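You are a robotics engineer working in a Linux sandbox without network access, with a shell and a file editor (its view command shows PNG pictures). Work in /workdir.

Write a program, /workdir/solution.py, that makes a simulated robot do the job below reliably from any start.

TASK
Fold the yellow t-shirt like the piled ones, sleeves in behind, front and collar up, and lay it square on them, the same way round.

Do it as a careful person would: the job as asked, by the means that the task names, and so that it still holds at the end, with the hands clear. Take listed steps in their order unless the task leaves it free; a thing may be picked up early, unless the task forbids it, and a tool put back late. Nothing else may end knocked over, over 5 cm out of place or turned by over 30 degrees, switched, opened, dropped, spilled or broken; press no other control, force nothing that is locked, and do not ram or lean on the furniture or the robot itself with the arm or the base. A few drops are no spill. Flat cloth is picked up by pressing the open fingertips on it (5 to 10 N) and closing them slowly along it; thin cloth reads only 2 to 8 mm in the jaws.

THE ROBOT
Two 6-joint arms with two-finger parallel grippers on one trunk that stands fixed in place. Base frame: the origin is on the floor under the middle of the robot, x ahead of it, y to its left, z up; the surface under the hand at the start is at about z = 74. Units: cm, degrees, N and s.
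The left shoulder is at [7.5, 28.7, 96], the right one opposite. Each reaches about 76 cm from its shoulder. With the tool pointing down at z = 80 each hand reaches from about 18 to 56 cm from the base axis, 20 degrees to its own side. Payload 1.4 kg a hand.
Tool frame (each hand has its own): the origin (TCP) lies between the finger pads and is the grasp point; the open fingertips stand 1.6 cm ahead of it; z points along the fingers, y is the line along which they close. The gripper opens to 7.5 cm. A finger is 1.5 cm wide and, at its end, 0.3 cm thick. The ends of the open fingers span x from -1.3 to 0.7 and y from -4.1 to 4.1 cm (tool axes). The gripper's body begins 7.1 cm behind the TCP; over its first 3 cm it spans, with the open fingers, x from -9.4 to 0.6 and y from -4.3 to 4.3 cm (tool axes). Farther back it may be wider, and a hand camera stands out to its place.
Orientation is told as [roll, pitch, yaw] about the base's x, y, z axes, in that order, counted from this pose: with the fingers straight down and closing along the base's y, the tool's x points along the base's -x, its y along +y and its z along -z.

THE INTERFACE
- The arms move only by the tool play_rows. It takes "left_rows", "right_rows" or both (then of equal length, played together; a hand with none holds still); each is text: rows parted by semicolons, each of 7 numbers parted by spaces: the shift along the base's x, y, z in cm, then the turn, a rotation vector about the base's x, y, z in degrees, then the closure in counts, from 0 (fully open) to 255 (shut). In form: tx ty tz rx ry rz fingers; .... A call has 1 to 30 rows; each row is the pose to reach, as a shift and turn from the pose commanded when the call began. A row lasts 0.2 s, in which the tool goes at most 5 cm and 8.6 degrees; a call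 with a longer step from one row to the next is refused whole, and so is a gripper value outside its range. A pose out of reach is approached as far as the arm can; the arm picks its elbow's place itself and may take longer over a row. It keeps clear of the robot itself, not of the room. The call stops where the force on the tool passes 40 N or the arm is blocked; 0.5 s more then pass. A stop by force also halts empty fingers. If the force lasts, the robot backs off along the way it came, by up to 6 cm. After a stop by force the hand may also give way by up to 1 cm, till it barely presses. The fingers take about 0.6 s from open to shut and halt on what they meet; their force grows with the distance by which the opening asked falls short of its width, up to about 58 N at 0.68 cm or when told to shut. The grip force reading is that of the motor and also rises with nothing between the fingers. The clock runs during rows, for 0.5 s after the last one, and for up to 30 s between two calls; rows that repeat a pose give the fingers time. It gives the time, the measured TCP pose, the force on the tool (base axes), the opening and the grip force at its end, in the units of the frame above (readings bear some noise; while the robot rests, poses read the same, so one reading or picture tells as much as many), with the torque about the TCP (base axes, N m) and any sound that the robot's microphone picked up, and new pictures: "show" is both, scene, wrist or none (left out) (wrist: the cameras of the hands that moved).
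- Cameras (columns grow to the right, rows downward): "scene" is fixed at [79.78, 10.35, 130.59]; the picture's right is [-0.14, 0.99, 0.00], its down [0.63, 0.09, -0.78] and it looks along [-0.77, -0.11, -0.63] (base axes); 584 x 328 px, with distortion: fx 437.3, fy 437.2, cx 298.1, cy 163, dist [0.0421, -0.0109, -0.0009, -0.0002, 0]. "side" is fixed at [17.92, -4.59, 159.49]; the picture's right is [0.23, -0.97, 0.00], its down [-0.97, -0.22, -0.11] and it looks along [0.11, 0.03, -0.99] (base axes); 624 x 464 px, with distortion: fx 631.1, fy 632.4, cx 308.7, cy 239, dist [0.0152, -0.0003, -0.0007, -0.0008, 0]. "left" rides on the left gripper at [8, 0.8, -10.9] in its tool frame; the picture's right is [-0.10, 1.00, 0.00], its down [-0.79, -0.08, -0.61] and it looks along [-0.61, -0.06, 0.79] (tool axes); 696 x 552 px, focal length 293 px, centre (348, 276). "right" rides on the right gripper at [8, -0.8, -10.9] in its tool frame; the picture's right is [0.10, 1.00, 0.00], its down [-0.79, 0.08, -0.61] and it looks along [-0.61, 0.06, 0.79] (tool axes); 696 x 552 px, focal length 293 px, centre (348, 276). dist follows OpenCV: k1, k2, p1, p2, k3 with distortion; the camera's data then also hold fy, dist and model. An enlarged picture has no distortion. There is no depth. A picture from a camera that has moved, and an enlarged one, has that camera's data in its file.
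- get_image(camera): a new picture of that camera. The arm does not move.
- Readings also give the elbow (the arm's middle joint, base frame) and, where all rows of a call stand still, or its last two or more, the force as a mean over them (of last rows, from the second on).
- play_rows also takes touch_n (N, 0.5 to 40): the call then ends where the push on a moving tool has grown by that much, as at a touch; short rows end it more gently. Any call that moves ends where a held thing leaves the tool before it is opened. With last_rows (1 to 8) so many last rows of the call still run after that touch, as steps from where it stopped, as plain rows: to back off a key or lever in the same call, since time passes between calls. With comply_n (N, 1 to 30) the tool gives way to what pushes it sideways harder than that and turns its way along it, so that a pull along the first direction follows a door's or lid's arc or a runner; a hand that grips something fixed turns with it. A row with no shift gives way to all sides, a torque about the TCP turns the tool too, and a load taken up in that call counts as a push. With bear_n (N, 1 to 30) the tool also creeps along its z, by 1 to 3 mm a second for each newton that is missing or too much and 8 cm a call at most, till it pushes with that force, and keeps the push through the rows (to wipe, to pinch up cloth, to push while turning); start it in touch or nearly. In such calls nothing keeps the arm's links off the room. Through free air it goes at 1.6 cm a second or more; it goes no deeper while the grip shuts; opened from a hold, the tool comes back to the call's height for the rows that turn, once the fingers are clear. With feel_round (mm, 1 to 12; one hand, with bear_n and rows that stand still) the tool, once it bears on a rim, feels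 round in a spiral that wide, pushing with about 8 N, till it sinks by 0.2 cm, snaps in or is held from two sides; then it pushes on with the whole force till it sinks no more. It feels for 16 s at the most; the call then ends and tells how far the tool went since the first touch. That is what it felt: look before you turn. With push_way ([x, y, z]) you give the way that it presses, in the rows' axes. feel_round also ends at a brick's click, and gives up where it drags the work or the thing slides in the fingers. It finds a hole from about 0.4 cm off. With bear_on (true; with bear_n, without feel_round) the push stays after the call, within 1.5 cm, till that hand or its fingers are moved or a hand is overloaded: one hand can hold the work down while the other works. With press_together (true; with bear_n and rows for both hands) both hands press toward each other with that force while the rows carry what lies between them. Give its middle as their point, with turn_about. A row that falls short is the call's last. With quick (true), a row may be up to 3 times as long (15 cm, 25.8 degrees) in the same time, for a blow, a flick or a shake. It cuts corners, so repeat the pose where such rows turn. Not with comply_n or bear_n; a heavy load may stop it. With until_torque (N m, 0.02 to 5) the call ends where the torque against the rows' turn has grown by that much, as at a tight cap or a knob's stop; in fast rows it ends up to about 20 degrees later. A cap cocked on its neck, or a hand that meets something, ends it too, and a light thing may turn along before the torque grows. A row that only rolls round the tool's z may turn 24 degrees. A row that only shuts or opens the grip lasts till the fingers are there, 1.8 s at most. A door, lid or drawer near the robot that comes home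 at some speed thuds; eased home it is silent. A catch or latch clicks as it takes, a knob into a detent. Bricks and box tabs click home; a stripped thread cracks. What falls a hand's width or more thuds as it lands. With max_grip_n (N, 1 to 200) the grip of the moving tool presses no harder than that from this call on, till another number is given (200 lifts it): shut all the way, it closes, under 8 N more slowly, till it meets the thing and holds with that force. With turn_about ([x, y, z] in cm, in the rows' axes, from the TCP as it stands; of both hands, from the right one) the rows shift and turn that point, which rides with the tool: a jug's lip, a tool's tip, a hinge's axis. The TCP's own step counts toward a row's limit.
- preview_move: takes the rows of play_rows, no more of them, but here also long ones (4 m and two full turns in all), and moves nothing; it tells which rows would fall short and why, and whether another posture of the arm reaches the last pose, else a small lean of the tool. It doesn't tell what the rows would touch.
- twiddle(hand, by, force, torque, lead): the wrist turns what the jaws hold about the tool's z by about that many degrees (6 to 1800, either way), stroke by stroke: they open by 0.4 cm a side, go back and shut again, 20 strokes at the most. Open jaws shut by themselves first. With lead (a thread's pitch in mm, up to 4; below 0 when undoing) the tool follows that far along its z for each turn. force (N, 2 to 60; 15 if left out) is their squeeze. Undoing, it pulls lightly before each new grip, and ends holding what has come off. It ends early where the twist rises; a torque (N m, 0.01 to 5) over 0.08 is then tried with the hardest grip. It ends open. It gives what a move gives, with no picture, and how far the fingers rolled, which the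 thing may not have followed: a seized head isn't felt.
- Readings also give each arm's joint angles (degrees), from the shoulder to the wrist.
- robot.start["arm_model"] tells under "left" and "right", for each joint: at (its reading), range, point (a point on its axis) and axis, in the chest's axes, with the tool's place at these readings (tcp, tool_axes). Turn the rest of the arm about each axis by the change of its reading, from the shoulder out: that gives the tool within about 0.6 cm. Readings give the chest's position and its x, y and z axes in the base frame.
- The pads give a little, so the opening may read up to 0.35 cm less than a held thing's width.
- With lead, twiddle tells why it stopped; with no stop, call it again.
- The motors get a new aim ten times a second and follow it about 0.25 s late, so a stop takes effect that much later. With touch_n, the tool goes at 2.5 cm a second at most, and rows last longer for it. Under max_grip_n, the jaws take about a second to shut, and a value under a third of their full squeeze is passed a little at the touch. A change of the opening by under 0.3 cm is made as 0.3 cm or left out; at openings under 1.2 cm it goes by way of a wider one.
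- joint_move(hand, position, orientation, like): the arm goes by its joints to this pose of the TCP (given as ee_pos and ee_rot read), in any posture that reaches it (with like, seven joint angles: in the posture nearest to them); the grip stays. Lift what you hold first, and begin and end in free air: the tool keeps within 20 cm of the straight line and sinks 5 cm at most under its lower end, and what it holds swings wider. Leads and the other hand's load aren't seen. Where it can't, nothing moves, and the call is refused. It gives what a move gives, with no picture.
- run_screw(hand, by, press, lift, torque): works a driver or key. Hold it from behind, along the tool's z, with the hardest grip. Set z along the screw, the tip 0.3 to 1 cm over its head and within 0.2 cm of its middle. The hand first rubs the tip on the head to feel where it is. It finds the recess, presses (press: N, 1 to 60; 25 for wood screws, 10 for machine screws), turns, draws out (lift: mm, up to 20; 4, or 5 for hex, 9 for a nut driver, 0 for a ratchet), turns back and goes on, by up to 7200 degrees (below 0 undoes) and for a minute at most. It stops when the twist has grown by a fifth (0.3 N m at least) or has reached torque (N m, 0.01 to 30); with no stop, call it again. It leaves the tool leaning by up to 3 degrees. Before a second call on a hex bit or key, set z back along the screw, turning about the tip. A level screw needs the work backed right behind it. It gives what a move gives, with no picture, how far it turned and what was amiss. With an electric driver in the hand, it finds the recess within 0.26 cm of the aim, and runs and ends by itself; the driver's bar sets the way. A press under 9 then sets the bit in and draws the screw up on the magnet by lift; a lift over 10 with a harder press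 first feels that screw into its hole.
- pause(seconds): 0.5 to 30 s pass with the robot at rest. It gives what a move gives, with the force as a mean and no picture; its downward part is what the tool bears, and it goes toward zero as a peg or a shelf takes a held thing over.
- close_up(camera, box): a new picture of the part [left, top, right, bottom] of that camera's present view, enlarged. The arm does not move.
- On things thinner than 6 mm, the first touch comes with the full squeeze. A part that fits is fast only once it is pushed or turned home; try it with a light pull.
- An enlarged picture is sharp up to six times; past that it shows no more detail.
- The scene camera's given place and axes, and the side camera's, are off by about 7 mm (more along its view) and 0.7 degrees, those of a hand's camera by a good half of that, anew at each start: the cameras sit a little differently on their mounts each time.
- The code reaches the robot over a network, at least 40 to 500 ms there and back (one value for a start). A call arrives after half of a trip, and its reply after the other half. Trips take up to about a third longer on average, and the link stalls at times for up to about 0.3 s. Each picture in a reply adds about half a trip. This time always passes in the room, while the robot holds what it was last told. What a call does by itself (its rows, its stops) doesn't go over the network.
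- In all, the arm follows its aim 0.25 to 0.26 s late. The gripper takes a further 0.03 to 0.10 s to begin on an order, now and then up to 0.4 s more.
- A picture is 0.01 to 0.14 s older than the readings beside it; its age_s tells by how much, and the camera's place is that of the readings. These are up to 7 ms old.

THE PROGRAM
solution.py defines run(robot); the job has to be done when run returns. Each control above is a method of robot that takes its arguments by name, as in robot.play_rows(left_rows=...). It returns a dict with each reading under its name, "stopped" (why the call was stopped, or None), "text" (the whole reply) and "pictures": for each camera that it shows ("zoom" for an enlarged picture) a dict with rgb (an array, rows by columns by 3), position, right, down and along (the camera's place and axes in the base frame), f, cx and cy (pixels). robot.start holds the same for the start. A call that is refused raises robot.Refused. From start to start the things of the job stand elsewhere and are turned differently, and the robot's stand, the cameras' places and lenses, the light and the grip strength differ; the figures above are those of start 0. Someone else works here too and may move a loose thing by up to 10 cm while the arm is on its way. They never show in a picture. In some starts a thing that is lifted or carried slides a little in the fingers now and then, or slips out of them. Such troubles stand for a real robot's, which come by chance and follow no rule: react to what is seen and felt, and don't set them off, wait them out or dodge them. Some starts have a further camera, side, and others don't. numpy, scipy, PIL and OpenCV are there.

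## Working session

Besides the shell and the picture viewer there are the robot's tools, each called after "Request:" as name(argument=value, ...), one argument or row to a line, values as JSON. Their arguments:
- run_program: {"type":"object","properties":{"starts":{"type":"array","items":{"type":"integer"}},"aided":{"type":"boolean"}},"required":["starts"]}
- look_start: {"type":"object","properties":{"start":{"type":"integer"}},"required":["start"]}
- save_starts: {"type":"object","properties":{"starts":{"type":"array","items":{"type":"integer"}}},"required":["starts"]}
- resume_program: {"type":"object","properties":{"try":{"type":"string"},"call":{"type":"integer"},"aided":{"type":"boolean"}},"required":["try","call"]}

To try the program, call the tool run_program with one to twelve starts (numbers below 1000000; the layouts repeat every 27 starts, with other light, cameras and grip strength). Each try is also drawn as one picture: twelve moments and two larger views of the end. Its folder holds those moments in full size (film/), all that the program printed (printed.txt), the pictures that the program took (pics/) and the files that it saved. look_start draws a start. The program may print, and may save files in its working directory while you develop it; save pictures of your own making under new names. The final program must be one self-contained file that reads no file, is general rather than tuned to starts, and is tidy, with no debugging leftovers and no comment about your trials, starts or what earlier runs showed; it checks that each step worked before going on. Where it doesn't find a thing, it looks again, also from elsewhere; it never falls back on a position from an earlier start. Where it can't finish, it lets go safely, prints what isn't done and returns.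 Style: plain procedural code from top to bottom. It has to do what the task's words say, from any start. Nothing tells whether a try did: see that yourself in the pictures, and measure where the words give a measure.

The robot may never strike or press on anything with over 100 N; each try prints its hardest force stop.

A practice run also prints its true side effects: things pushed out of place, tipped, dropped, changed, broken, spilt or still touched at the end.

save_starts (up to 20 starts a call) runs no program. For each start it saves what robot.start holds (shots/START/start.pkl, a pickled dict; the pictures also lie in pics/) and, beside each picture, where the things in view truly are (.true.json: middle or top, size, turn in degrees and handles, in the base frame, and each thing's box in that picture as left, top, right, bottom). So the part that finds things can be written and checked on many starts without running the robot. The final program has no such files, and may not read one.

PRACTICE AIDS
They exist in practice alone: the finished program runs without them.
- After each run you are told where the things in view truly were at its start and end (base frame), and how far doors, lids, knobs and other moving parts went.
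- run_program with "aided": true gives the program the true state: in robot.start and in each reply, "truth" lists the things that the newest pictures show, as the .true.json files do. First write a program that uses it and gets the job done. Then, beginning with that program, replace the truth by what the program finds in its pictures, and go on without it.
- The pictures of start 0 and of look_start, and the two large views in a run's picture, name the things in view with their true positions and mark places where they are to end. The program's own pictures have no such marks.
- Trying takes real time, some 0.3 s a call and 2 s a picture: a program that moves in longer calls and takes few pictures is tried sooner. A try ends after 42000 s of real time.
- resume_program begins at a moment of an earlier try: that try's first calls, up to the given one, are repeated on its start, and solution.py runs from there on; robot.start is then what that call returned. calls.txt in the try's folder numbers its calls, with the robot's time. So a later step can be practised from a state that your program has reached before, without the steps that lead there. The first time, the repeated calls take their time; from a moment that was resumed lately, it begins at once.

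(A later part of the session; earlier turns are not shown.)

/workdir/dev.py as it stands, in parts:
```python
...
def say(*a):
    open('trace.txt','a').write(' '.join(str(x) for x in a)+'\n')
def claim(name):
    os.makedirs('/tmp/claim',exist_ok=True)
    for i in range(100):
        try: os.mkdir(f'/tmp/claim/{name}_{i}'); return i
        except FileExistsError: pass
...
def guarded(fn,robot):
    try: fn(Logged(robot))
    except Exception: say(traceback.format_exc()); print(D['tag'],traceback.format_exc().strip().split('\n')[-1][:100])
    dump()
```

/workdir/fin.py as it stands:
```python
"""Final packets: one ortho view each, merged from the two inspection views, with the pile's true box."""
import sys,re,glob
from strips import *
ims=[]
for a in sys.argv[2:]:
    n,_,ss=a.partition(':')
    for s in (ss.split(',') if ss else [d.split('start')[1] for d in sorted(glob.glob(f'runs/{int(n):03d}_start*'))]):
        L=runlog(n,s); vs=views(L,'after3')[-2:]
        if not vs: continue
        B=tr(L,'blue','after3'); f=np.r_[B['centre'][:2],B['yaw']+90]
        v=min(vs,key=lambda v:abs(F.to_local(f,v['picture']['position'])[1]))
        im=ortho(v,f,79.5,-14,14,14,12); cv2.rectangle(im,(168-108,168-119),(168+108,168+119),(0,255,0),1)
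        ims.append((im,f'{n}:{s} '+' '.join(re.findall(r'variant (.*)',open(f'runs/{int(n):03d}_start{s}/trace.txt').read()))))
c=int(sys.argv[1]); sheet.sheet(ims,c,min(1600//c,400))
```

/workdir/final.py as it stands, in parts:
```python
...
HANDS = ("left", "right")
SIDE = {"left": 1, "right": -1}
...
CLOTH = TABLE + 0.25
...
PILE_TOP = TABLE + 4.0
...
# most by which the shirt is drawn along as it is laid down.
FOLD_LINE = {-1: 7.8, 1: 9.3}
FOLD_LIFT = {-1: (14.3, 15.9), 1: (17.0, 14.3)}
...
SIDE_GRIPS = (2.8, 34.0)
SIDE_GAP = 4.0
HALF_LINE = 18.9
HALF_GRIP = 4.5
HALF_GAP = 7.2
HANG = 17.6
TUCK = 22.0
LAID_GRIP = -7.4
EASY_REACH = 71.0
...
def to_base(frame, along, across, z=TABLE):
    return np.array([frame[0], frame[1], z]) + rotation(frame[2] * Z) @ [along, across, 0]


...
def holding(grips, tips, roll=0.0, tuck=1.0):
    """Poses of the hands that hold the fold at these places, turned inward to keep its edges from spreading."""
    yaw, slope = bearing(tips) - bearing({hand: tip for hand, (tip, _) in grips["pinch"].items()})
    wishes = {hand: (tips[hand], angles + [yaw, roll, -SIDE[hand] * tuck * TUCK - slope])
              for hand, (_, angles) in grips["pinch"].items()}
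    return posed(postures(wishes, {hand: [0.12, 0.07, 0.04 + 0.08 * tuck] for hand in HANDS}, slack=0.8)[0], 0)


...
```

```bash
cd /workdir && sed -n 700,1040p final.py
```

```text
         bear_n=7, push_way=[0, 0, -1])
    move({hand: [(reached_tip(hand) + up * Z, *poses[hand][1:]) for up in (2, 10)] for hand in tips})


def pinch(hand, pose, wanted):
    """Presses the open fingertips on the cloth and shuts them along it, again if they hold too little."""
    tip, axes, gap = pose
    for force, enough in ((7.5, wanted), (8.7, 0.5 * wanted), (10, 0.12)):
        bear_down(hand, pose, force)
        if not press(hand, [0], force, max_grip_n=40):
            press(hand, [0], force)
        if thickness(hand) >= enough:
            return
        move({hand: [shifted(aimed_pose(hand), 0.1 * Z, gap)]}, 0.1)
        move({hand: [(tip + 2 * Z, axes, gap)]})
    raise Trouble("the t-shirt couldn't be pinched, so it is not folded and not on the pile")


def plan_grips(tips, angles, order, lean):
    """Postures for two pinches in order: the first hand's alone, then both, with the first one leant aside."""
    first, second = order
    wishes = {first: (tips[first], angles[first] + lean), second: (tips[second], angles[second])}
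    pair, strain = postures(wishes, {first: [0.15, 0.03, 0.04], second: [0.15, FIRM, 0.04]})
    upright = np.where([False, True, lean[2] != 0], angles[first], pair[first][1])
    alone, more = postures({first: (tips[first], upright)}, {first: [0.15, FIRM, 0.1]})
    return {"order": order, "pinch": {**pair, **alone}, "aside": pair[first][1], "strain": np.hypot(strain, more)}


def hover(grips, gap):
    first, second = grips["order"]
    poses = posed(grips["pinch"], gap)
    must(travel({first: shifted(poses[first], 7 * Z), second: shifted(poses[second], [2, 20 * SIDE[second], 13])}),
         "the hands didn't get over the t-shirt")


def approach(frame, edges, plan, gap):
    """Brings the hands over the grips that a plan gives, anew if the shirt isn't where it was."""
    grips = plan(frame, edges)
    hover(grips, gap)
    if not still_there(frame, edges, grips["order"][0]):
        (frame, edges, _), = locate(frame, edges)
        grips = plan(frame, edges)
        hover(grips, gap)
    return frame, edges, grips


def grasp(grips, gap, wanted):
    first, second = grips["order"]
    poses = posed(grips["pinch"], gap)
    pinch(first, poses[first], wanted)
    aside = poses[first][0] + 0.8 * Z, tool_axes(*grips["aside"]), 0
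    must(move({first: [aside, aside],
               second: [shifted(poses[second], shift) for shift in ([1, 10 * SIDE[second], 8], [0, SIDE[second], 4])]}),
         "the second hand didn't get over the t-shirt")
    settle(0.5)
    pinch(second, poses[second], wanted)


def follow(route, speed):
    """Moves the hands that hold the shirt through pairs of poses; tells whether they arrived and still hold it."""
    hands = list(route[0])
    return move({hand: [poses[hand] for poses in route] for hand in hands}, speed) and min(map(thickness, hands)) > 0.08


def release(hands=HANDS):
    """Opens the fingers and draws them up off the cloth."""
    poses = {hand: aimed_pose(hand) for hand in hands}
    move({hand: [shifted(pose, 0.3 * Z, 2.5), shifted(pose, 1.5 * (Z - pose[1][:, 2]), 3.5)]
          for hand, pose in poses.items()}, 0.8)
    move({hand: [shifted(pose, [1, 4 * SIDE[hand], 11], 4)] for hand, pose in poses.items()})


def lay_back(grips):
    """Puts the shirt down where it was taken up."""
    move({hand: [shifted(pose, 1.5 * Z)] for hand, pose in posed(grips["pinch"], 0).items()}, 2)
    release()


# ---------------------------------------------------------------- the side folds

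def side_grips(frame, side):
    """Grips at both ends of a side's fold line; the hand of that side pinches first."""
    angles = {hand: np.array([frame[2], 0, 0]) for hand in HANDS}
    options = [{hand: to_base(frame, along, side * FOLD_LINE[side], CLOTH) for hand, along in zip(hands, SIDE_GRIPS)}
               for hands in (HANDS, HANDS[::-1])]
    return min((plan_grips(tips, angles, HANDS[::side], [0, -15 * side, 0]) for tips in options),
               key=lambda grips: grips["strain"])


def side_route(grips, outward, side, drag):
    """The way that lifts a side until its sleeve hangs, and lays the body down over it."""
    inward, height = FOLD_LIFT[side]
    end = drag - SIDE_GAP / 2
    route = []
    for out, up, roll in ((-1.5, 4, 12), (-inward, height, 8), ((end - 5 - inward) / 2, height / 2 + 2.1, 15),
                          (end - 5, 4.2, 25), (end, 0.7, 25)):
        wishes = {hand: (tip + out * outward + up * Z, angles - [0, side * roll, 0])
                  for hand, (tip, angles) in grips["pinch"].items()}
        route.append(posed(postures(wishes, {hand: [0.15, 0.04, 0.1] for hand in HANDS})[0], 0))
    return route


def draw_shirt_near(frame, edges):
    """Draws the flat shirt toward the robot if its shoulders are at the end of the arms' reach; gives its frame."""
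    for _ in range(2):
        beyond = to_base(frame, SIDE_GRIPS[1], 0)[0] - FARTHEST_GRIP
        if beyond > 0:
            shift = -(beyond + 5) * X
            draw({hand: to_base(frame, 3.5, SIDE[hand] * 11, CLOTH) for hand in HANDS}, shift)
            (frame, _, _), = locate(frame + shift, edges)
    return frame


def fold_side(frame, edges, side):
    """Folds one side with its sleeve under the body; gives the shirt's new frame and long edges."""
    for _ in range(3):
        frame, edges, grips = approach(frame, edges, lambda place, _: side_grips(place, side), SIDE_GAP)
        outward = rotation(frame[2] * Z) @ (side * Y)
        drag = np.clip(4 - side * to_base(frame, 20, 0)[1], *FOLD_DRAG[side])
        route = side_route(grips, outward, side, drag)
        grasp(grips, SIDE_GAP, 0.2)
        if follow(route[:2], 3) and follow(route[2:], 2):
            release()
            frame = frame + np.r_[drag * outward[:2], 0]
        else:
            lay_back(grips)
        folded, unfolded = locate(frame, {**edges, side: FOLD_LINE[side]}, edges)
        if folded[2] < 2.2:
            return folded[:2]
        frame = min(folded, unfolded, key=lambda fit: fit[2])[0]
    raise Trouble("a sleeve wouldn't fold in, so the t-shirt is not folded and not on the pile")


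# ---------------------------------------------------------------- sliding the pile

def left_reach(pile):
    """How far the left hand has to reach to lay the shirt on the pile."""
    return max(np.linalg.norm((to_base(pile, along, HALF_GRIP) - SHOULDER["left"])[:2])
               for along in (LAID_GRIP, LAID_GRIP + HANG))


def handy_place(pile):
    """The nearest frame, along an arc to the left, where both hands reach over the pile with ease."""
    for shift in range(3, 26):
        places = [np.r_[to_base(pile + [0, 0, turn / 2], 0, shift)[:2], pile[2] + turn] for turn in range(3 * shift)]
        place = next((place for place in places if left_reach(place) < EASY_REACH), None)
        if place is not None:
            return place
    raise Trouble("the pile is out of reach, so the t-shirt is not on it")


def push_line(start, goal, side):
    """Ends of the straight push on one side of the pile that takes it from one frame to another."""
    def turn_error(ends):
        way, arm = (ends[1] - ends[0])[:2], start[:2] - ends[0][:2]
        lead = np.arctan2(way[0] * arm[1] - way[1] * arm[0], way @ arm)
        growth = np.exp(np.linalg.norm(way) * np.linalg.norm(arm) / (arm @ arm + PILE_RADIUS ** 2))
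        return abs(np.degrees(2 * np.arctan(growth * np.tan(lead / 2)) - lead) - goal[2] + start[2])

    return min(([to_base(frame, along, side * PILE_SIDE, TABLE + 1.5) for frame in (start, goal)]
                for along in np.arange(-6, 6, 0.25)), key=turn_error)


def slide(start, goal, side):
    """Pushes the pile at its lowest shirt, with the shut fingers of the right hand."""
    def beside(frame, tip, back=0, up=0):
        angles = np.array([frame[2] - 15, -PUSH_ROLL, 0] if side > 0 else [frame[2] - 75, 0, 12])
        wish = tip + to_base([0, 0, frame[2]], 0, side * back, up), angles
        return posed(postures({"right": wish}, {"right": [0.05, 0.2, 0.1]})[0], 0.5)["right"]

    first, last = push_line(start, goal, side)
    must(travel({"right": beside(start, first, 5, 10)}) and move({"right": [beside(start, first, 3)]}, 2.5),
         "the hand didn't get beside the pile")
    move({"right": [beside(start, first)] + 2 * [beside(goal, last)]}, 1.0)
    tip = aimed_pose("right")[0]
    move({"right": [beside(goal, tip, 3, 0.5), beside(goal, tip, 5, 10)]})


def note_slid(goal):
    """Finds the pile after it was moved toward a goal, and notes how far it went."""
    pile = find_pile(goal)
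    state["slid"] += pile - state["pile"]
    state["pile"] = pile


def bring_near():
    """Slides the pile, if need be, until both hands reach over it."""
    for _ in range(3):
        if left_reach(state["pile"]) > FULL_REACH:
            goal = handy_place(state["pile"])
            slide(state["pile"], goal, -1)
            note_slid(goal)
    must(left_reach(state["pile"]) <= FULL_REACH, "the pile wouldn't slide within reach, so the t-shirt is not on it")


def make_room():
    """Draws the pile out a little, if need be, until the hands fit between its fold and the robot's platform."""
    for _ in range(3):
        pile = state["pile"]
        lack = NEAREST_GRIP - min(to_base(pile, LAID_GRIP, across)[0] for across in (-HALF_GRIP, HALF_GRIP))
        left = MOST_DRAWN - state["slid"][0]
        if min(lack, left) > 0.9 or left < -0.6:
            shift = min(lack, left) * X
            draw({"right": to_base(pile, 0, 0, PILE_TOP) + 3 * unit(shift)}, shift)
            note_slid(pile + shift)


def put_back():
    """Slides the pile back to where it stood."""
    pile, home = state["pile"], state["pile"] - state["slid"]
    for _ in range(3):
        aside = to_local(home, pile)[1]
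        if np.hypot(aside, (pile - home)[2] / 8) > 2.2:
            park_left()
            slide(pile, home, np.sign(aside))
            pile = find_top(home)
    must(np.linalg.norm((pile - home)[:2]) < 4.8 and abs(pile - home)[2] < 25, "the pile isn't back in its place")


# ---------------------------------------------------------------- the half fold, onto the pile

def half_grips(frame, edges):
    """Grips side by side across the middle of the strip."""
    middle = (edges[1] - edges[-1]) / 2
    tips = {hand: to_base(frame, HALF_LINE, middle + SIDE[hand] * HALF_GRIP, CLOTH + 0.6) for hand in HANDS}
    angles = {"left": np.array([frame[2] - 90, 0, -35]), "right": np.array([frame[2] - 90, 0, 10])}
    return plan_grips(tips, angles, HANDS[::-1], [0, 0, 10])


def bearing(tips):
    """Heading and slope of the line from the left to the right fingertips."""
    x, y, z = unit(tips["right"] - tips["left"])
    return np.degrees([np.arctan2(y, x), np.arcsin(z)])


def holding(grips, tips, roll=0.0, tuck=1.0):
    """Poses of the hands that hold the fold at these places, turned inward to keep its edges from spreading."""
    yaw, slope = bearing(tips) - bearing({hand: tip for hand, (tip, _) in grips["pinch"].items()})
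    wishes = {hand: (tips[hand], angles + [yaw, roll, -SIDE[hand] * tuck * TUCK - slope])
              for hand, (_, angles) in grips["pinch"].items()}
    return posed(postures(wishes, {hand: [0.12, 0.07, 0.04 + 0.08 * tuck] for hand in HANDS}, slack=0.8)[0], 0)


def laying_route(grips, pile):
    """The way from where the shirt hangs just clear of the pile, down and back until it lies on it."""
    return [holding(grips, {hand: to_base(pile, LAID_GRIP + rest, SIDE[hand] * HALF_GRIP, PILE_TOP + 2.2 + 0.9 * rest)
                            for hand in HANDS}, roll, tuck)
            for rest, roll, tuck in ((HANG + 1, 0, 1), (12.5, 4, 1), (9, 8, 1), (5, 14, 0.6), (2.5, 20, 0.3), (0, 20, 0))]


def lift_middle(frame, edges):
    """Takes up the strip by its middle so that it hangs in half; gives the grips."""
    for _ in range(3):
        frame, edges, grips = approach(frame, edges, half_grips, HALF_GAP)
        route = [holding(grips, {hand: np.r_[tip[:2], z] for hand, (tip, _) in grips["pinch"].items()}, tuck=tuck)
                 for z, tuck in ((CLOTH + 5, 0.3), (PILE_TOP + HANG + 1.5, 1))]
        grasp(grips, HALF_GAP, 0.42)
        if follow(route, 2.5):
            return grips
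        lay_back(grips)
        (frame, edges, miss), = locate(frame, edges)
        must(miss < 2.5, "the t-shirt slipped from the fingers and is not on the pile")
    raise Trouble("the t-shirt kept slipping from the fingers and is not on the pile")


def carry(grips, goal):
    """Takes the hanging shirt from where it is to a pair of poses."""
    start = {hand: aimed_pose(hand)[0] for hand in HANDS}
    route = [holding(grips, {hand: start[hand] + share * (goal[hand][0] - start[hand]) for hand in HANDS})
             for share in (0.33, 0.67)]
    must(follow(route + [goal], 2.5), "the t-shirt didn't get to the pile")


def stack(grips):
    """Carries the hanging shirt over the pile, checks the pile's place and lays the shirt on it."""
    route = laying_route(grips, state["pile"])
    carry(grips, route[0])
    views = look(["right"])
    if shows(views, "pile"):
        seen, miss = fit_pile(views, [state["pile"][2]])
        if miss < 0.9 and np.linalg.norm((seen - state["pile"]) / [1, 1, 4]) > 2:
            state["pile"] = seen
            route = laying_route(grips, seen)
            carry(grips, route[0])
    must(follow(route[1:], 2), "the t-shirt wasn't laid down on the pile")
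    release()


def inspect(pile):
    """Measures the folded shirt against the pile and says so if it doesn't lie square on it."""
    park_left()
    views = pile_views(pile)
    must(shows(views, "shirt"), "the t-shirt is not on the pile")
    outline = to_local(pile, points_of(views, "shirt", PILE_TOP + 1)[1])
    low, high = np.percentile(outline, [1, 99], axis=0)
    off = abs(np.r_[low - PILE.min(0), high - PILE.max(0)]).max()
    print(f"The folded t-shirt measures {high[0] - low[0]:.1f} by {high[1] - low[1]:.1f} cm; "
          f"its edges are up to {off:.1f} cm off the pile's.")
    must(off <= 2.5, "the t-shirt doesn't lie square on the pile")


def let_go():
    """Lowers whatever is still held, opens the hands and lifts them clear."""
    poses = {hand: aimed_pose(hand) for hand in HANDS}
    drop = max(min(pose[0][2] for pose in poses.values()) - PILE_TOP - 3, 0)
    try:
        if min(state["gap"].values()) == 0:
            move({hand: [shifted(pose, -drop * Z)] for hand, pose in poses.items()}, 2)
        low = [hand for hand in HANDS if state["gap"][hand] == 0 or aimed_pose(hand)[0][2] < PILE_TOP + 6]
        if low:
            release(low)
    except state["robot"].Refused:
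        print("The hands couldn't be lifted clear.")


def fold_and_stack():
    frame, views = survey()
    edges = {-1: UNFOLDED, 1: UNFOLDED}
    frame = draw_shirt_near(frame, edges)
    for side in (-1, 1):
        frame, edges = fold_side(frame, edges, side)
    state["pile"] = find_pile(sight_pile([view for view in views if view["hand"] == "right"])[0])
    bring_near()
    make_room()
    stack(lift_middle(frame, edges))
    inspect(state["pile"])


def run(robot):
    state.update(robot=robot, reply=robot.start, errors={hand: np.zeros(18) for hand in HANDS},
                 aim={hand: read_pose(robot.start, hand) for hand in HANDS}, gap={hand: OPEN for hand in HANDS},
                 pile=np.zeros(3), slid=np.zeros(3))
    for step in (fold_and_stack, put_back):
        try:
            step()
        except (Trouble, robot.Refused) as trouble:
            print(f"Not done: {trouble}.")
            let_go()
```

```bash
cd /workdir && cp final.py final_v5.py && cat asg.py && python asg.py 021; python asg.py 020; python slv.py 021; python wid.py 021
```

```text
import sys,re,glob
from strips import *
np.set_printoptions(precision=1,suppress=True,linewidth=220,formatter={'float':lambda x:f'{x:5.1f}'})
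def ang(r,h): return F.Rotation.from_matrix(F.tip_pose(h,*F.read_pose(r,h))[1]@F.DOWN).as_euler('ZXY',degrees=True)
rows=[]
for a in sys.argv[1:]:
    n,_,ss=a.partition(':')
    for s in (ss.split(',') if ss else [d.split('start')[1] for d in sorted(glob.glob(f'runs/{int(n):03d}_start*'))]):
        L=runlog(n,s); T=open(f'runs/{int(n):03d}_start{s}/trace.txt').read()
        loc=[np.array(x.split(),float) for x in re.findall(r'frame \[(.*?)\]',T)+re.findall(r'located \[(.*?)\]',T)][-3:]
        out=f'{n}:{s:>3} xy{loc[0][:2]}'
        for k,side in((1,-1),(2,1)):
            P=[r for t,r in L if t==f'pinch{k}']; tips={h:F.tip_pose(h,*F.read_pose(P[-1],h))[0] for h in F.HANDS}; far=max(F.HANDS,key=lambda h:tips[h][0]); near=F.HANDS[far=='left']
            # ridge place against the true shirt
            Y0=tr([(t,r) for t,r in L if t==f'hover{k}'],'yellow') ; Y=tr(L,'yellow',f'after{k}'); vs=views(L,f'after{k}')[-2:]; f=loc[k]
            e=F.to_local(f,F.on_plane(vs[side<0],vs[side<0]['shirt'][1],74.6)); nk=F.to_local(f,np.array(Y['neck']))[1]
            ed=[np.percentile(side*(e[m,1]-nk),70) if m.any() else np.nan for u in (2.5,19,35) for m in [(abs(e[:,0]-u)<1.5)&(side*e[:,1]>3)]]
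            c=F.to_local(f,np.array(Y['own_corners']))[:,1]-nk
            g=[side*F.to_local(loc[k-1],tips[h])[1] for h in(near,far)]
            out+=f" | far {far[0]} tips{np.array(g)} th {P[-1][near+'_finger_gap']:.2f} {P[-1][far+'_finger_gap']:.2f} edge{np.array(ed)} mat{np.array([(15.1+side*c[int(side<0)])/2,(23.3+side*c[2+(side>0)])/2])}"
        rows.append(out)
print('\n'.join(sorted(rows,key=lambda o:re.findall(r'far (\w)',o))))
021: 16 xy[ 19.0   8.9] | far l tips[  7.9   7.8] th 0.33 0.33 edge[  nan   7.8   7.1] mat[  8.2   8.4] | far l tips[  9.3   9.5] th 0.33 0.33 edge[  7.3   7.0   7.5] mat[  9.2   9.5]
021: 19 xy[ 21.3   5.4] | far l tips[  8.1   8.1] th 0.32 0.32 edge[  nan   7.3   nan] mat[  8.5   9.0] | far l tips[  9.2   9.3] th 0.28 0.42 edge[  8.6   8.7   8.8] mat[  9.6  10.2]
021: 20 xy[ 21.5  12.1] | far l tips[  7.9   7.9] th 0.32 0.35 edge[  nan   7.3   6.1] mat[  8.6   8.5] | far l tips[  9.3   9.4] th 0.35 0.35 edge[  7.9   7.5   8.1] mat[  8.9   9.4]
021: 10 xy[ 22.8  -0.9] | far r tips[  7.9   8.1] th 0.38 0.30 edge[  7.4   7.9   8.4] mat[  8.2   8.8] | far l tips[  8.8   9.7] th 0.34 0.34 edge[  5.7   7.3   8.9] mat[  8.6  10.7]
021: 12 xy[ 24.5   2.4] | far r tips[  7.8   7.9] th 0.31 0.31 edge[  5.1   6.7   7.4] mat[  7.4   8.9] | far l tips[  9.2   9.3] th 0.34 0.31 edge[  7.0   nan   8.3] mat[  8.3   9.6]
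021: 13 xy[ 20.2   4.6] | far r tips[  7.7   7.9] th 0.34 0.34 edge[  6.1   6.7   7.3] mat[  6.9   8.0] | far l tips[  9.2   9.3] th 0.34 0.32 edge[  7.7   7.6   8.5] mat[  9.0  10.1]
021:  2 xy[ 20.3   0.9] | far r tips[  7.8   7.8] th 0.32 0.29 edge[  5.9   7.8   9.3] mat[  7.7   9.7] | far l tips[  9.2   9.4] th 0.29 0.32 edge[  5.1   5.9   7.6] mat[  7.3   9.9]
021: 25 xy[ 23.0   2.9] | far r tips[  7.7   8.0] th 0.31 0.31 edge[  5.1   6.7   7.5] mat[  7.3   8.6] | far l tips[  9.2   9.5] th 0.34 0.36 edge[  7.5   8.5   9.1] mat[  8.2  10.4]
021:  3 xy[ 18.5  -1.3] | far r tips[  7.8   8.0] th 0.34 0.31 edge[  6.2   7.2   8.2] mat[  7.2   8.6] | far l tips[  9.1   9.6] th 0.22 0.36 edge[  6.1   7.2   7.4] mat[  8.0   9.6]
021:  7 xy[ 26.3  -0.5] | far r tips[  7.9   7.8] th 0.28 0.28 edge[  nan   7.2   7.7] mat[  7.2   8.9] | far l tips[  9.3   9.2] th 0.32 0.33 edge[  7.2   7.9   9.0] mat[  8.3  11.2]
021:  8 xy[ 20.8   0.1] | far r tips[  7.7   8.0] th 0.31 0.28 edge[  nan   7.6   8.2] mat[  7.5   8.7] | far l tips[  9.3   9.5] th 0.31 0.34 edge[  6.3   7.1   8.2] mat[  8.2  10.2]
021: 15 xy[ 20.8  -5.9] | far r tips[  7.9   7.9] th 0.38 0.29 edge[  6.1   6.6   7.1] mat[  7.3   8.0] | far r tips[  9.4   9.4] th 0.29 0.33 edge[  7.5   7.6   7.3] mat[  9.6   9.3]
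021: 10 |1 e-30.0 hemR -1.5 slR[ 31.6   5.7] top 2.0 |2 e -7.330.0 hemL  3.7 hemR  1.3 slR[ 31.9   6.4] slL[ 32.7  -1.6] top 2.6 |3 nk -1.4 hem[  3.4  -3.0] sl[  2.5  -1.0] ext[  9.0 -10.3]
021: 12 |1 e -6.4 hemR  0.2 slR[ 32.5   5.6] top 2.2 |2 e -6.2 8.8 hemL  1.6 hemR -0.9 slR[ 32.4   5.4] slL[ 32.5  -4.2] top 2.8 |3 nk -0.3 hem[  8.1  -1.3] sl[  2.3  -3.1] ext[  9.1  -9.1]
021: 13 |1 e -6.5 hemR  1.3 slR[ 32.2   7.2] top 1.9 |2 e -5.5 8.5 hemL  2.8 hemR  1.9 slR[ 32.7   8.4] slL[ 31.6  -3.1] top 2.5 |3 nk -1.9 hem[  3.6  -0.7] sl[  3.8  -4.2] ext[  8.2  -9.5]
021: 15 |1 e -6.2 hemR  0.5 slR[ 32.2   7.3] top 2.1 |2 e -6.2 9.0 hemL  4.1 hemR -0.5 slR[ 31.8   7.0] slL[ 30.2  -4.7] top 2.5 |3 nk  0.4 hem[  9.2   1.2] sl[  2.4  -4.4] ext[  8.2  -7.9]
021: 16 |1 e -7.0 hemR -1.3 slR[ 31.1   6.6] top 2.3 |2 e -6.5 8.3 hemL  3.4 hemR -0.7 slR[ 31.5   7.1] slL[ 31.6  -4.3] top 2.5 |3 nk -0.3 hem[  8.9  -0.4] sl[  0.9  -3.1] ext[  7.4  -7.6]
021: 19 |1 e -6.6 hemR -2.0 slR[ 28.1   5.3] top 2.1 |2 e -6.5 8.7 hemL  4.1 hemR -0.5 slR[ 28.0   5.3] slL[ 32.2  -3.0] top 2.8 |3 nk -2.7 hem[  4.7  -6.8] sl[  2.4  -5.2] ext[  7.5  -8.3]
021:  2 |1 e -7.0 hemR -0.3 slR[ 32.5   3.9] top 2.2 |2 e -6.6 8.4 hemL -0.5 hemR -2.9 slR[ 32.6   3.4] slL[ 33.2  -3.6] top 2.7 |3 nk  0.1 hem[  2.9  -0.5] sl[  2.1  -1.0] ext[ 10.5  -9.6]
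021: 20 |1 e -6.9 hemR -2.1 slR[ 30.7   6.3] top 2.3 |2 e -6.3 8.5 hemL  2.7 hemR -1.8 slR[ 30.7   6.7] slL[ 31.9  -4.5] top 2.6 |3 nk  1.7 hem[  4.4  -0.4] sl[  1.5  -3.5] ext[  9.5  -7.7]
021: 25 |1 e -6.7 hemR  0.4 slR[ 32.7   6.0] top 2.1 |2 e -6.5 9.2 hemL  1.4 hemR -0.4 slR[ 31.9   5.8] slL[ 33.1  -2.6] top 2.8 |3 nk -0.3 hem[  2.3  -1.6] sl[  1.1   0.6] ext[ 10.1  -9.1]
021:  3 |1 e -6.5 hemR  0.8 slR[ 31.9   6.2] top 2.1 |2 e -5.9 8.6 hemL  0.9 hemR -1.9 slR[ 31.9   5.5] slL[ 32.8  -4.2] top 3.9 |3 nk -0.7 hem[  0.8  -2.5] sl[  2.2  -3.5] ext[  8.7  -9.9]
021:  7 |1 e -6.6 hemR  0.6 slR[ 32.1   5.5] top 1.9 |2 e -6.7 8.5 hemL  1.5 hemR -0.9 slR[ 32.1  -1.4] slL[ 31.7  -0.9] top 2.6 |3 nk  0.1 hem[  4.9  -1.5] sl[ -0.3   0.6] ext[ 10.3  -8.1]
021:  8 |1 e -6.7 hemR  0.1 slR[ 32.5   5.9] top 2.1 |2 e -6.3 8.4 hemL  1.4 hemR -0.7 slR[ 32.0   5.9] slL[ 31.6  -3.0] top 2.5 |3 nk  0.1 hem[  2.1  -1.3] sl[  1.7  -3.6] ext[  9.5  -9.3]
021: 10 1 22 strip [ 13.2  15.7  17.3] margin [  3.9   2.7] final L [  7.9   7.7   8.4   8.9] R [  8.4   9.2   9.8  10.3] W [ 16.3  16.9  18.2  19.2] th 0.67 0.59
021: 12 1 15 strip [ 15.6  17.3  15.8] margin [  4.9   4.1] final L [  7.5   8.3   9.3  10.0] R [  7.2   7.6   8.4   8.7] W [ 14.7  16.0  17.7  18.7] th 0.44 0.57
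021: 13 0 15 strip [ 13.7  14.1  15.0] margin [  3.4   2.4] final L [  nan   nan   nan   7.4] R [  8.7   9.3   9.5   9.7] W [  nan   nan   nan  17.1] th 0.62 0.62
021: 15 0 22 strip [ 15.3  16.2  14.8] margin [  4.2   4.0] final L [  nan   7.5   9.4   8.0] R [  7.8   7.6   7.8   7.9] W [  nan  15.2  17.2  15.9] th 0.66 0.66
021: 16 0 15 strip [ 14.8  14.9  14.8] margin [  3.7   2.9] final L [  7.7   8.5   9.4   9.3] R [  7.6   7.9   7.9   8.0] W [ 15.3  16.4  17.3  17.3] th 0.73 0.69
021: 19 1 15 strip [ 15.3  15.5  16.4] margin [  4.3   3.0] final L [  nan   nan   nan   8.0] R [ 10.0  10.0  10.3  10.5] W [  nan   nan   nan  18.5] th 0.63 0.63
021:  2 1 22 strip [ 13.3  15.0  16.6] margin [  3.9   3.0] final L [  7.6   8.6   9.6  10.5] R [  7.0   7.7   8.5   9.1] W [ 14.6  16.3  18.1  19.6] th 0.65 0.58
021: 20 0 22 strip [ 15.0  14.8  14.8] margin [  3.7   2.8] final L [  7.8   8.6   8.6   9.0] R [  8.7   8.2   nan   6.7] W [ 16.5  16.8   nan  15.7] th 0.76 0.7
021: 25 0 22 strip [ 13.4  16.7  18.4] margin [  4.4   3.9] final L [  8.1   8.4   9.5   9.9] R [  7.6   7.8   nan   8.9] W [ 15.6  16.2   nan  18.8] th 0.77 0.58
021:  3 0 15 strip [ 13.9  14.9  15.5] margin [  3.8   2.5] final L [  nan   nan   nan   8.0] R [  9.1   9.4   9.6   9.9] W [  nan   nan   nan  17.9] th 0.44 0.66
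021:  7 1 15 strip [ 14.4  15.4  16.2] margin [  4.2   3.1] final L [  nan   7.7   8.8   9.9] R [  8.0   8.2   8.6   8.9] W [  nan  15.9  17.4  18.8] th 0.72 0.6
021:  8 1 22 strip [ 14.1  14.9  15.8] margin [  3.8   2.8] final L [  nan   nan   8.1   9.3] R [  7.9   8.5   8.9   9.5] W [  nan   nan  17.0  18.8] th 0.59 0.53Traceback (most recent call last):
  File "/workdir/asg.py", line 11, in <module>
    out=f'{n}:{s:>3} xy{loc[0][:2]}'
                        ~~~^^^
IndexError: list index out of range
```

```bash
cd /workdir && python fin.py 4 021 && cat dev.py | head -60
```

```text
import os, pickle, time, copy, glob, traceback
import numpy as np, cv2
import final as core
from final import state, HANDS
np.set_printoptions(precision=2,suppress=True,linewidth=170)
D={'tag':'','log':[],'n':0}
def tag(t): D['tag']=t
def say(*a):
    open('trace.txt','a').write(' '.join(str(x) for x in a)+'\n')
def claim(name):
    os.makedirs('/tmp/claim',exist_ok=True)
    for i in range(100):
        try: os.mkdir(f'/tmp/claim/{name}_{i}'); return i
        except FileExistsError: pass
def slim(r):
    r=dict(r)
    if r.get('pictures'):
        r['pictures']={k:{**v,'rgb':cv2.imencode('.jpg',v['rgb'],[1,96,cv2.IMWRITE_JPEG_SAMPLING_FACTOR,cv2.IMWRITE_JPEG_SAMPLING_FACTOR_444])[1]} for k,v in r['pictures'].items()}
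    return r
def fat(r):
    r=dict(r)
    if r.get('pictures'): r['pictures']={k:{**v,'rgb':cv2.imdecode(v['rgb'],1)} for k,v in r['pictures'].items()}
    return r
class Logged:
    def __init__(s,robot):
        s.r=robot; s.start=robot.start; s.Refused=robot.Refused; D['t0']=time.time(); D['last']=robot.start
        D['log'].append(('start',slim(robot.start)))
    def __getattr__(s,name):
        def call(**k):
            r=getattr(s.r,name)(**k); D['n']+=1
            if 'left_ee_pos' in r:
                D['last']=r
                t=f"#{D['n']} [{D['tag']}] {name} n={max([len(v.split(';')) for a,v in k.items() if a.endswith('t_rows')]+[0])} t={r['time']} real={time.time()-D['t0']:.0f}"+(f" STOP={r['stopped'][:150]}" if r['stopped'] else '')
                for h in HANDS:
                    if h+'_rows' in k or name!='play_rows':
                        tip=core.tip_pose(h,*core.read_pose(r,h))[0]
                        t+=f"\n    {h[0]} tip={tip} rot={np.round(r[h+'_ee_rot'],1)} F={r.get(h+'_mean force',r[h+'_force'])} gap={r[h+'_finger_gap']} g={r[h+'_grasp_force']}"
                t+=''.join('\n    ! '+l[:260] for l in r.get('text','').split('\n') if any(w in l for w in ('reach','sound','left the','heard','slid','slip')))
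                say(t)
            D['log'].append((D['tag'],slim({**D['last'],**r,'pictures':r.get('pictures',{})})))
            return r
        return call
def truth(name,r=None):
    for r in ([r] if r else [x for _,x in D['log'][::-1]]):
        for x in r.get('truth') or []:
            if name in x['name']: return x
def snap(t,cams=('scene',)):
    old=D['tag']; tag(t)
    for c in cams:
        if c in state['robot'].start['pictures']: state['robot'].get_image(camera=c)
    tag(old)
def dump():
    pickle.dump(D['log'],open('log.pkl','wb'))
    pickle.dump({k:v for k,v in state.items() if k not in('robot','reply')},open('state.pkl','wb'))
def load(run):
    return [(t,fat(r)) for t,r in pickle.load(open(f'/workdir/runs/{run}/log.pkl','rb'))]
def guarded(fn,robot):
    try: fn(Logged(robot))
    except Exception: say(traceback.format_exc()); print(D['tag'],traceback.format_exc().strip().split('\n')[-1][:100])
    dump()
```

View /workdir/v.png

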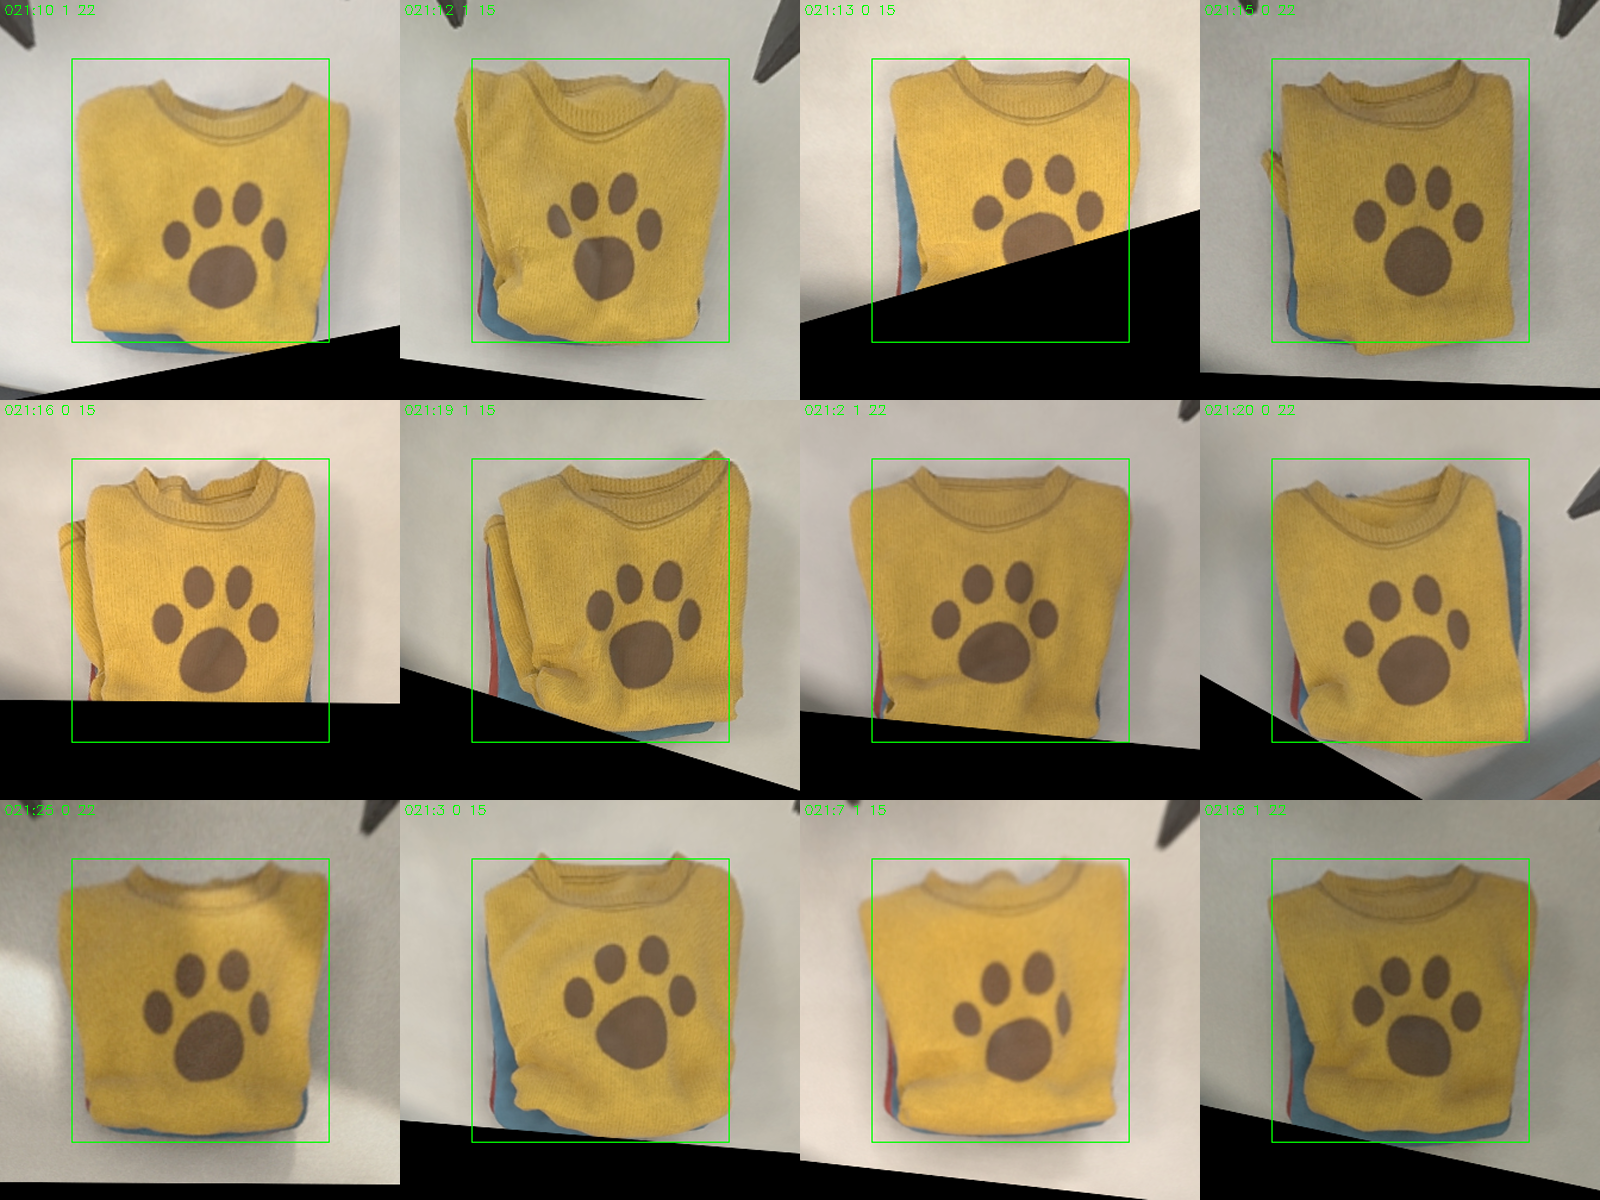

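```bash
cd /workdir && python - <<'E'
s=open('final.py').read()
def rep(a,b,n=1):
    global s
    assert s.count(a)==n,(a,s.count(a))
    s=s.replace(a,b)
rep("FOLD_LINE = {-1: 7.8, 1: 9.3}","FOLD_LINE = {-1: 8.2, 1: 8.9}")
rep("SIDE_GAP = 4.0\n","SIDE_GAP = 4.0\nPINCH_OFFSET = 0.4\n")
rep("HALF_GRIP = 4.5\n",'HALF_GRIP = {"left": 5.4, "right": -4.5}\n')
rep("TUCK = 22.0\n",'TUCK = {"left": -27.0, "right": 20.0}\n')
rep('''    """Grips at both ends of a side's fold line; the hand of that side pinches first."""
''','''    """Grips at both ends of a side's fold line; the hand of that side pinches first, a little farther in."""
''')
rep('''    options = [{hand: to_base(frame, along, side * FOLD_LINE[side], CLOTH) for hand, along in zip(hands, SIDE_GRIPS)}
''','''    across = {hand: side * FOLD_LINE[side] - SIDE[hand] * PINCH_OFFSET for hand in HANDS}
    options = [{hand: to_base(frame, along, across[hand], CLOTH) for hand, along in zip(hands, SIDE_GRIPS)}
''')
rep("to_base(pile, along, HALF_GRIP)",'to_base(pile, along, HALF_GRIP["left"])')
rep("for across in (-HALF_GRIP, HALF_GRIP))","for across in HALF_GRIP.values())")
rep("middle + SIDE[hand] * HALF_GRIP,","middle + HALF_GRIP[hand],")
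rep("-SIDE[hand] * tuck * TUCK - slope","tuck * TUCK[hand] - slope")
rep('''    return [holding(grips, {hand: to_base(pile, LAID_GRIP + rest, SIDE[hand] * HALF_GRIP, PILE_TOP + 2.2 + 0.9 * rest)
                            for hand in HANDS}, roll, tuck)
            for rest, roll, tuck in ((HANG + 1, 0, 1), (12.5, 4, 1), (9, 8, 1), (5, 14, 0.6), (2.5, 20, 0.3), (0, 20, 0))]
''','''    stages = (HANG + 1, 0, 1), (12.5, 4, 1), (9, 8, 1), (5, 14, 0.6), (2.5, 20, 0.3), (0, 20, 0)
    return [holding(grips, {hand: to_base(pile, LAID_GRIP + rest, HALF_GRIP[hand], PILE_TOP + 2.2 + 0.9 * rest)
                            for hand in HANDS}, roll, tuck) for rest, roll, tuck in stages]
''')
open('final.py','w').write(s)
E
awk 'length>120' final.py; grep -n "HALF_GRIP\|TUCK" *.py | grep -v "^final" | head
cat > solution.py <<'E'
import sys; sys.path.insert(0,'/workdir')
from wrap import *
def main(robot):
    k=claim('o')
    F.HALF_GRIP['left']=(5.5,4.6)[k%2]
    say('variant',F.HALF_GRIP['left']); print(F.HALF_GRIP['left'],end=' ')
    F.run(robot)
def run(robot): guarded(main,robot)
E
cat fk.sh; time ./fk.sh 1 5 12 16 19 2>&1 | tail -20; rm -rf /tmp/claim/o_*
```

```text
exp_full.py:14:    steps.HALF_GRIPS.update(left=P['vl'],right=-P['vr']); steps.TUCK=P['tuck']; steps.STRETCH=P['stretch']; gap=P['gap']; trail=P['trail']
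solution.py:5:    F.FOLD_LIFT[1],d=(((17,14.3),2.5),((16,13.5),3.3))[k%2]; F.FOLD_DRAG[1]=d,d; F.TUCK=(22,15)[k//2%2]
solution.py:6:    say('variant',k%2,F.TUCK); print(k%2,F.TUCK,end=' ')
steps.py:137:HALF_GRIPS = {"left": 4.5, "right": -4.0}
steps.py:139:TUCK = 15
steps.py:248:    tips = {hand: to_base(frame, HALF_LINE, middle + HALF_GRIPS[hand], CLOTH + 0.6) for hand in HANDS}
steps.py:257:    wishes = {hand: (to_base(frame, along, HALF_GRIPS[hand] + SIDE[hand] * share * STRETCH / 2, z),
steps.py:258:                     held + [frame[2] - start[2], roll, -SIDE[hand] * share * TUCK])
#!/bin/bash
# dry run on two cores
sed 's#/tmp/fk#/tmp/fk2#g' fake.py > fake2.py
A=(); B=(); i=0; for n in "$@"; do if ((i++%2)); then B+=($n); else A+=($n); fi; done
python3 fake.py ${A[@]} > /tmp/a.txt 2>&1 & python3 fake2.py ${B[@]} > /tmp/b.txt 2>&1; wait
cp /tmp/fk2/trace?*.txt /tmp/fk/ 2>/dev/null; rm -f /tmp/fk2/trace?*.txt; cat /tmp/a.txt /tmp/b.txt | cut -c1-220
4.6 1 room 3 time 100 {}
5.5 12 room 3 time 130 {}
4.6 19 room 3 time 100 {}
4.6 5 room 3 time 103 {}
5.5 16 room 3 time 114 {}
real	0m17.174s
user	0m31.967s
sys	0m0.319s
```

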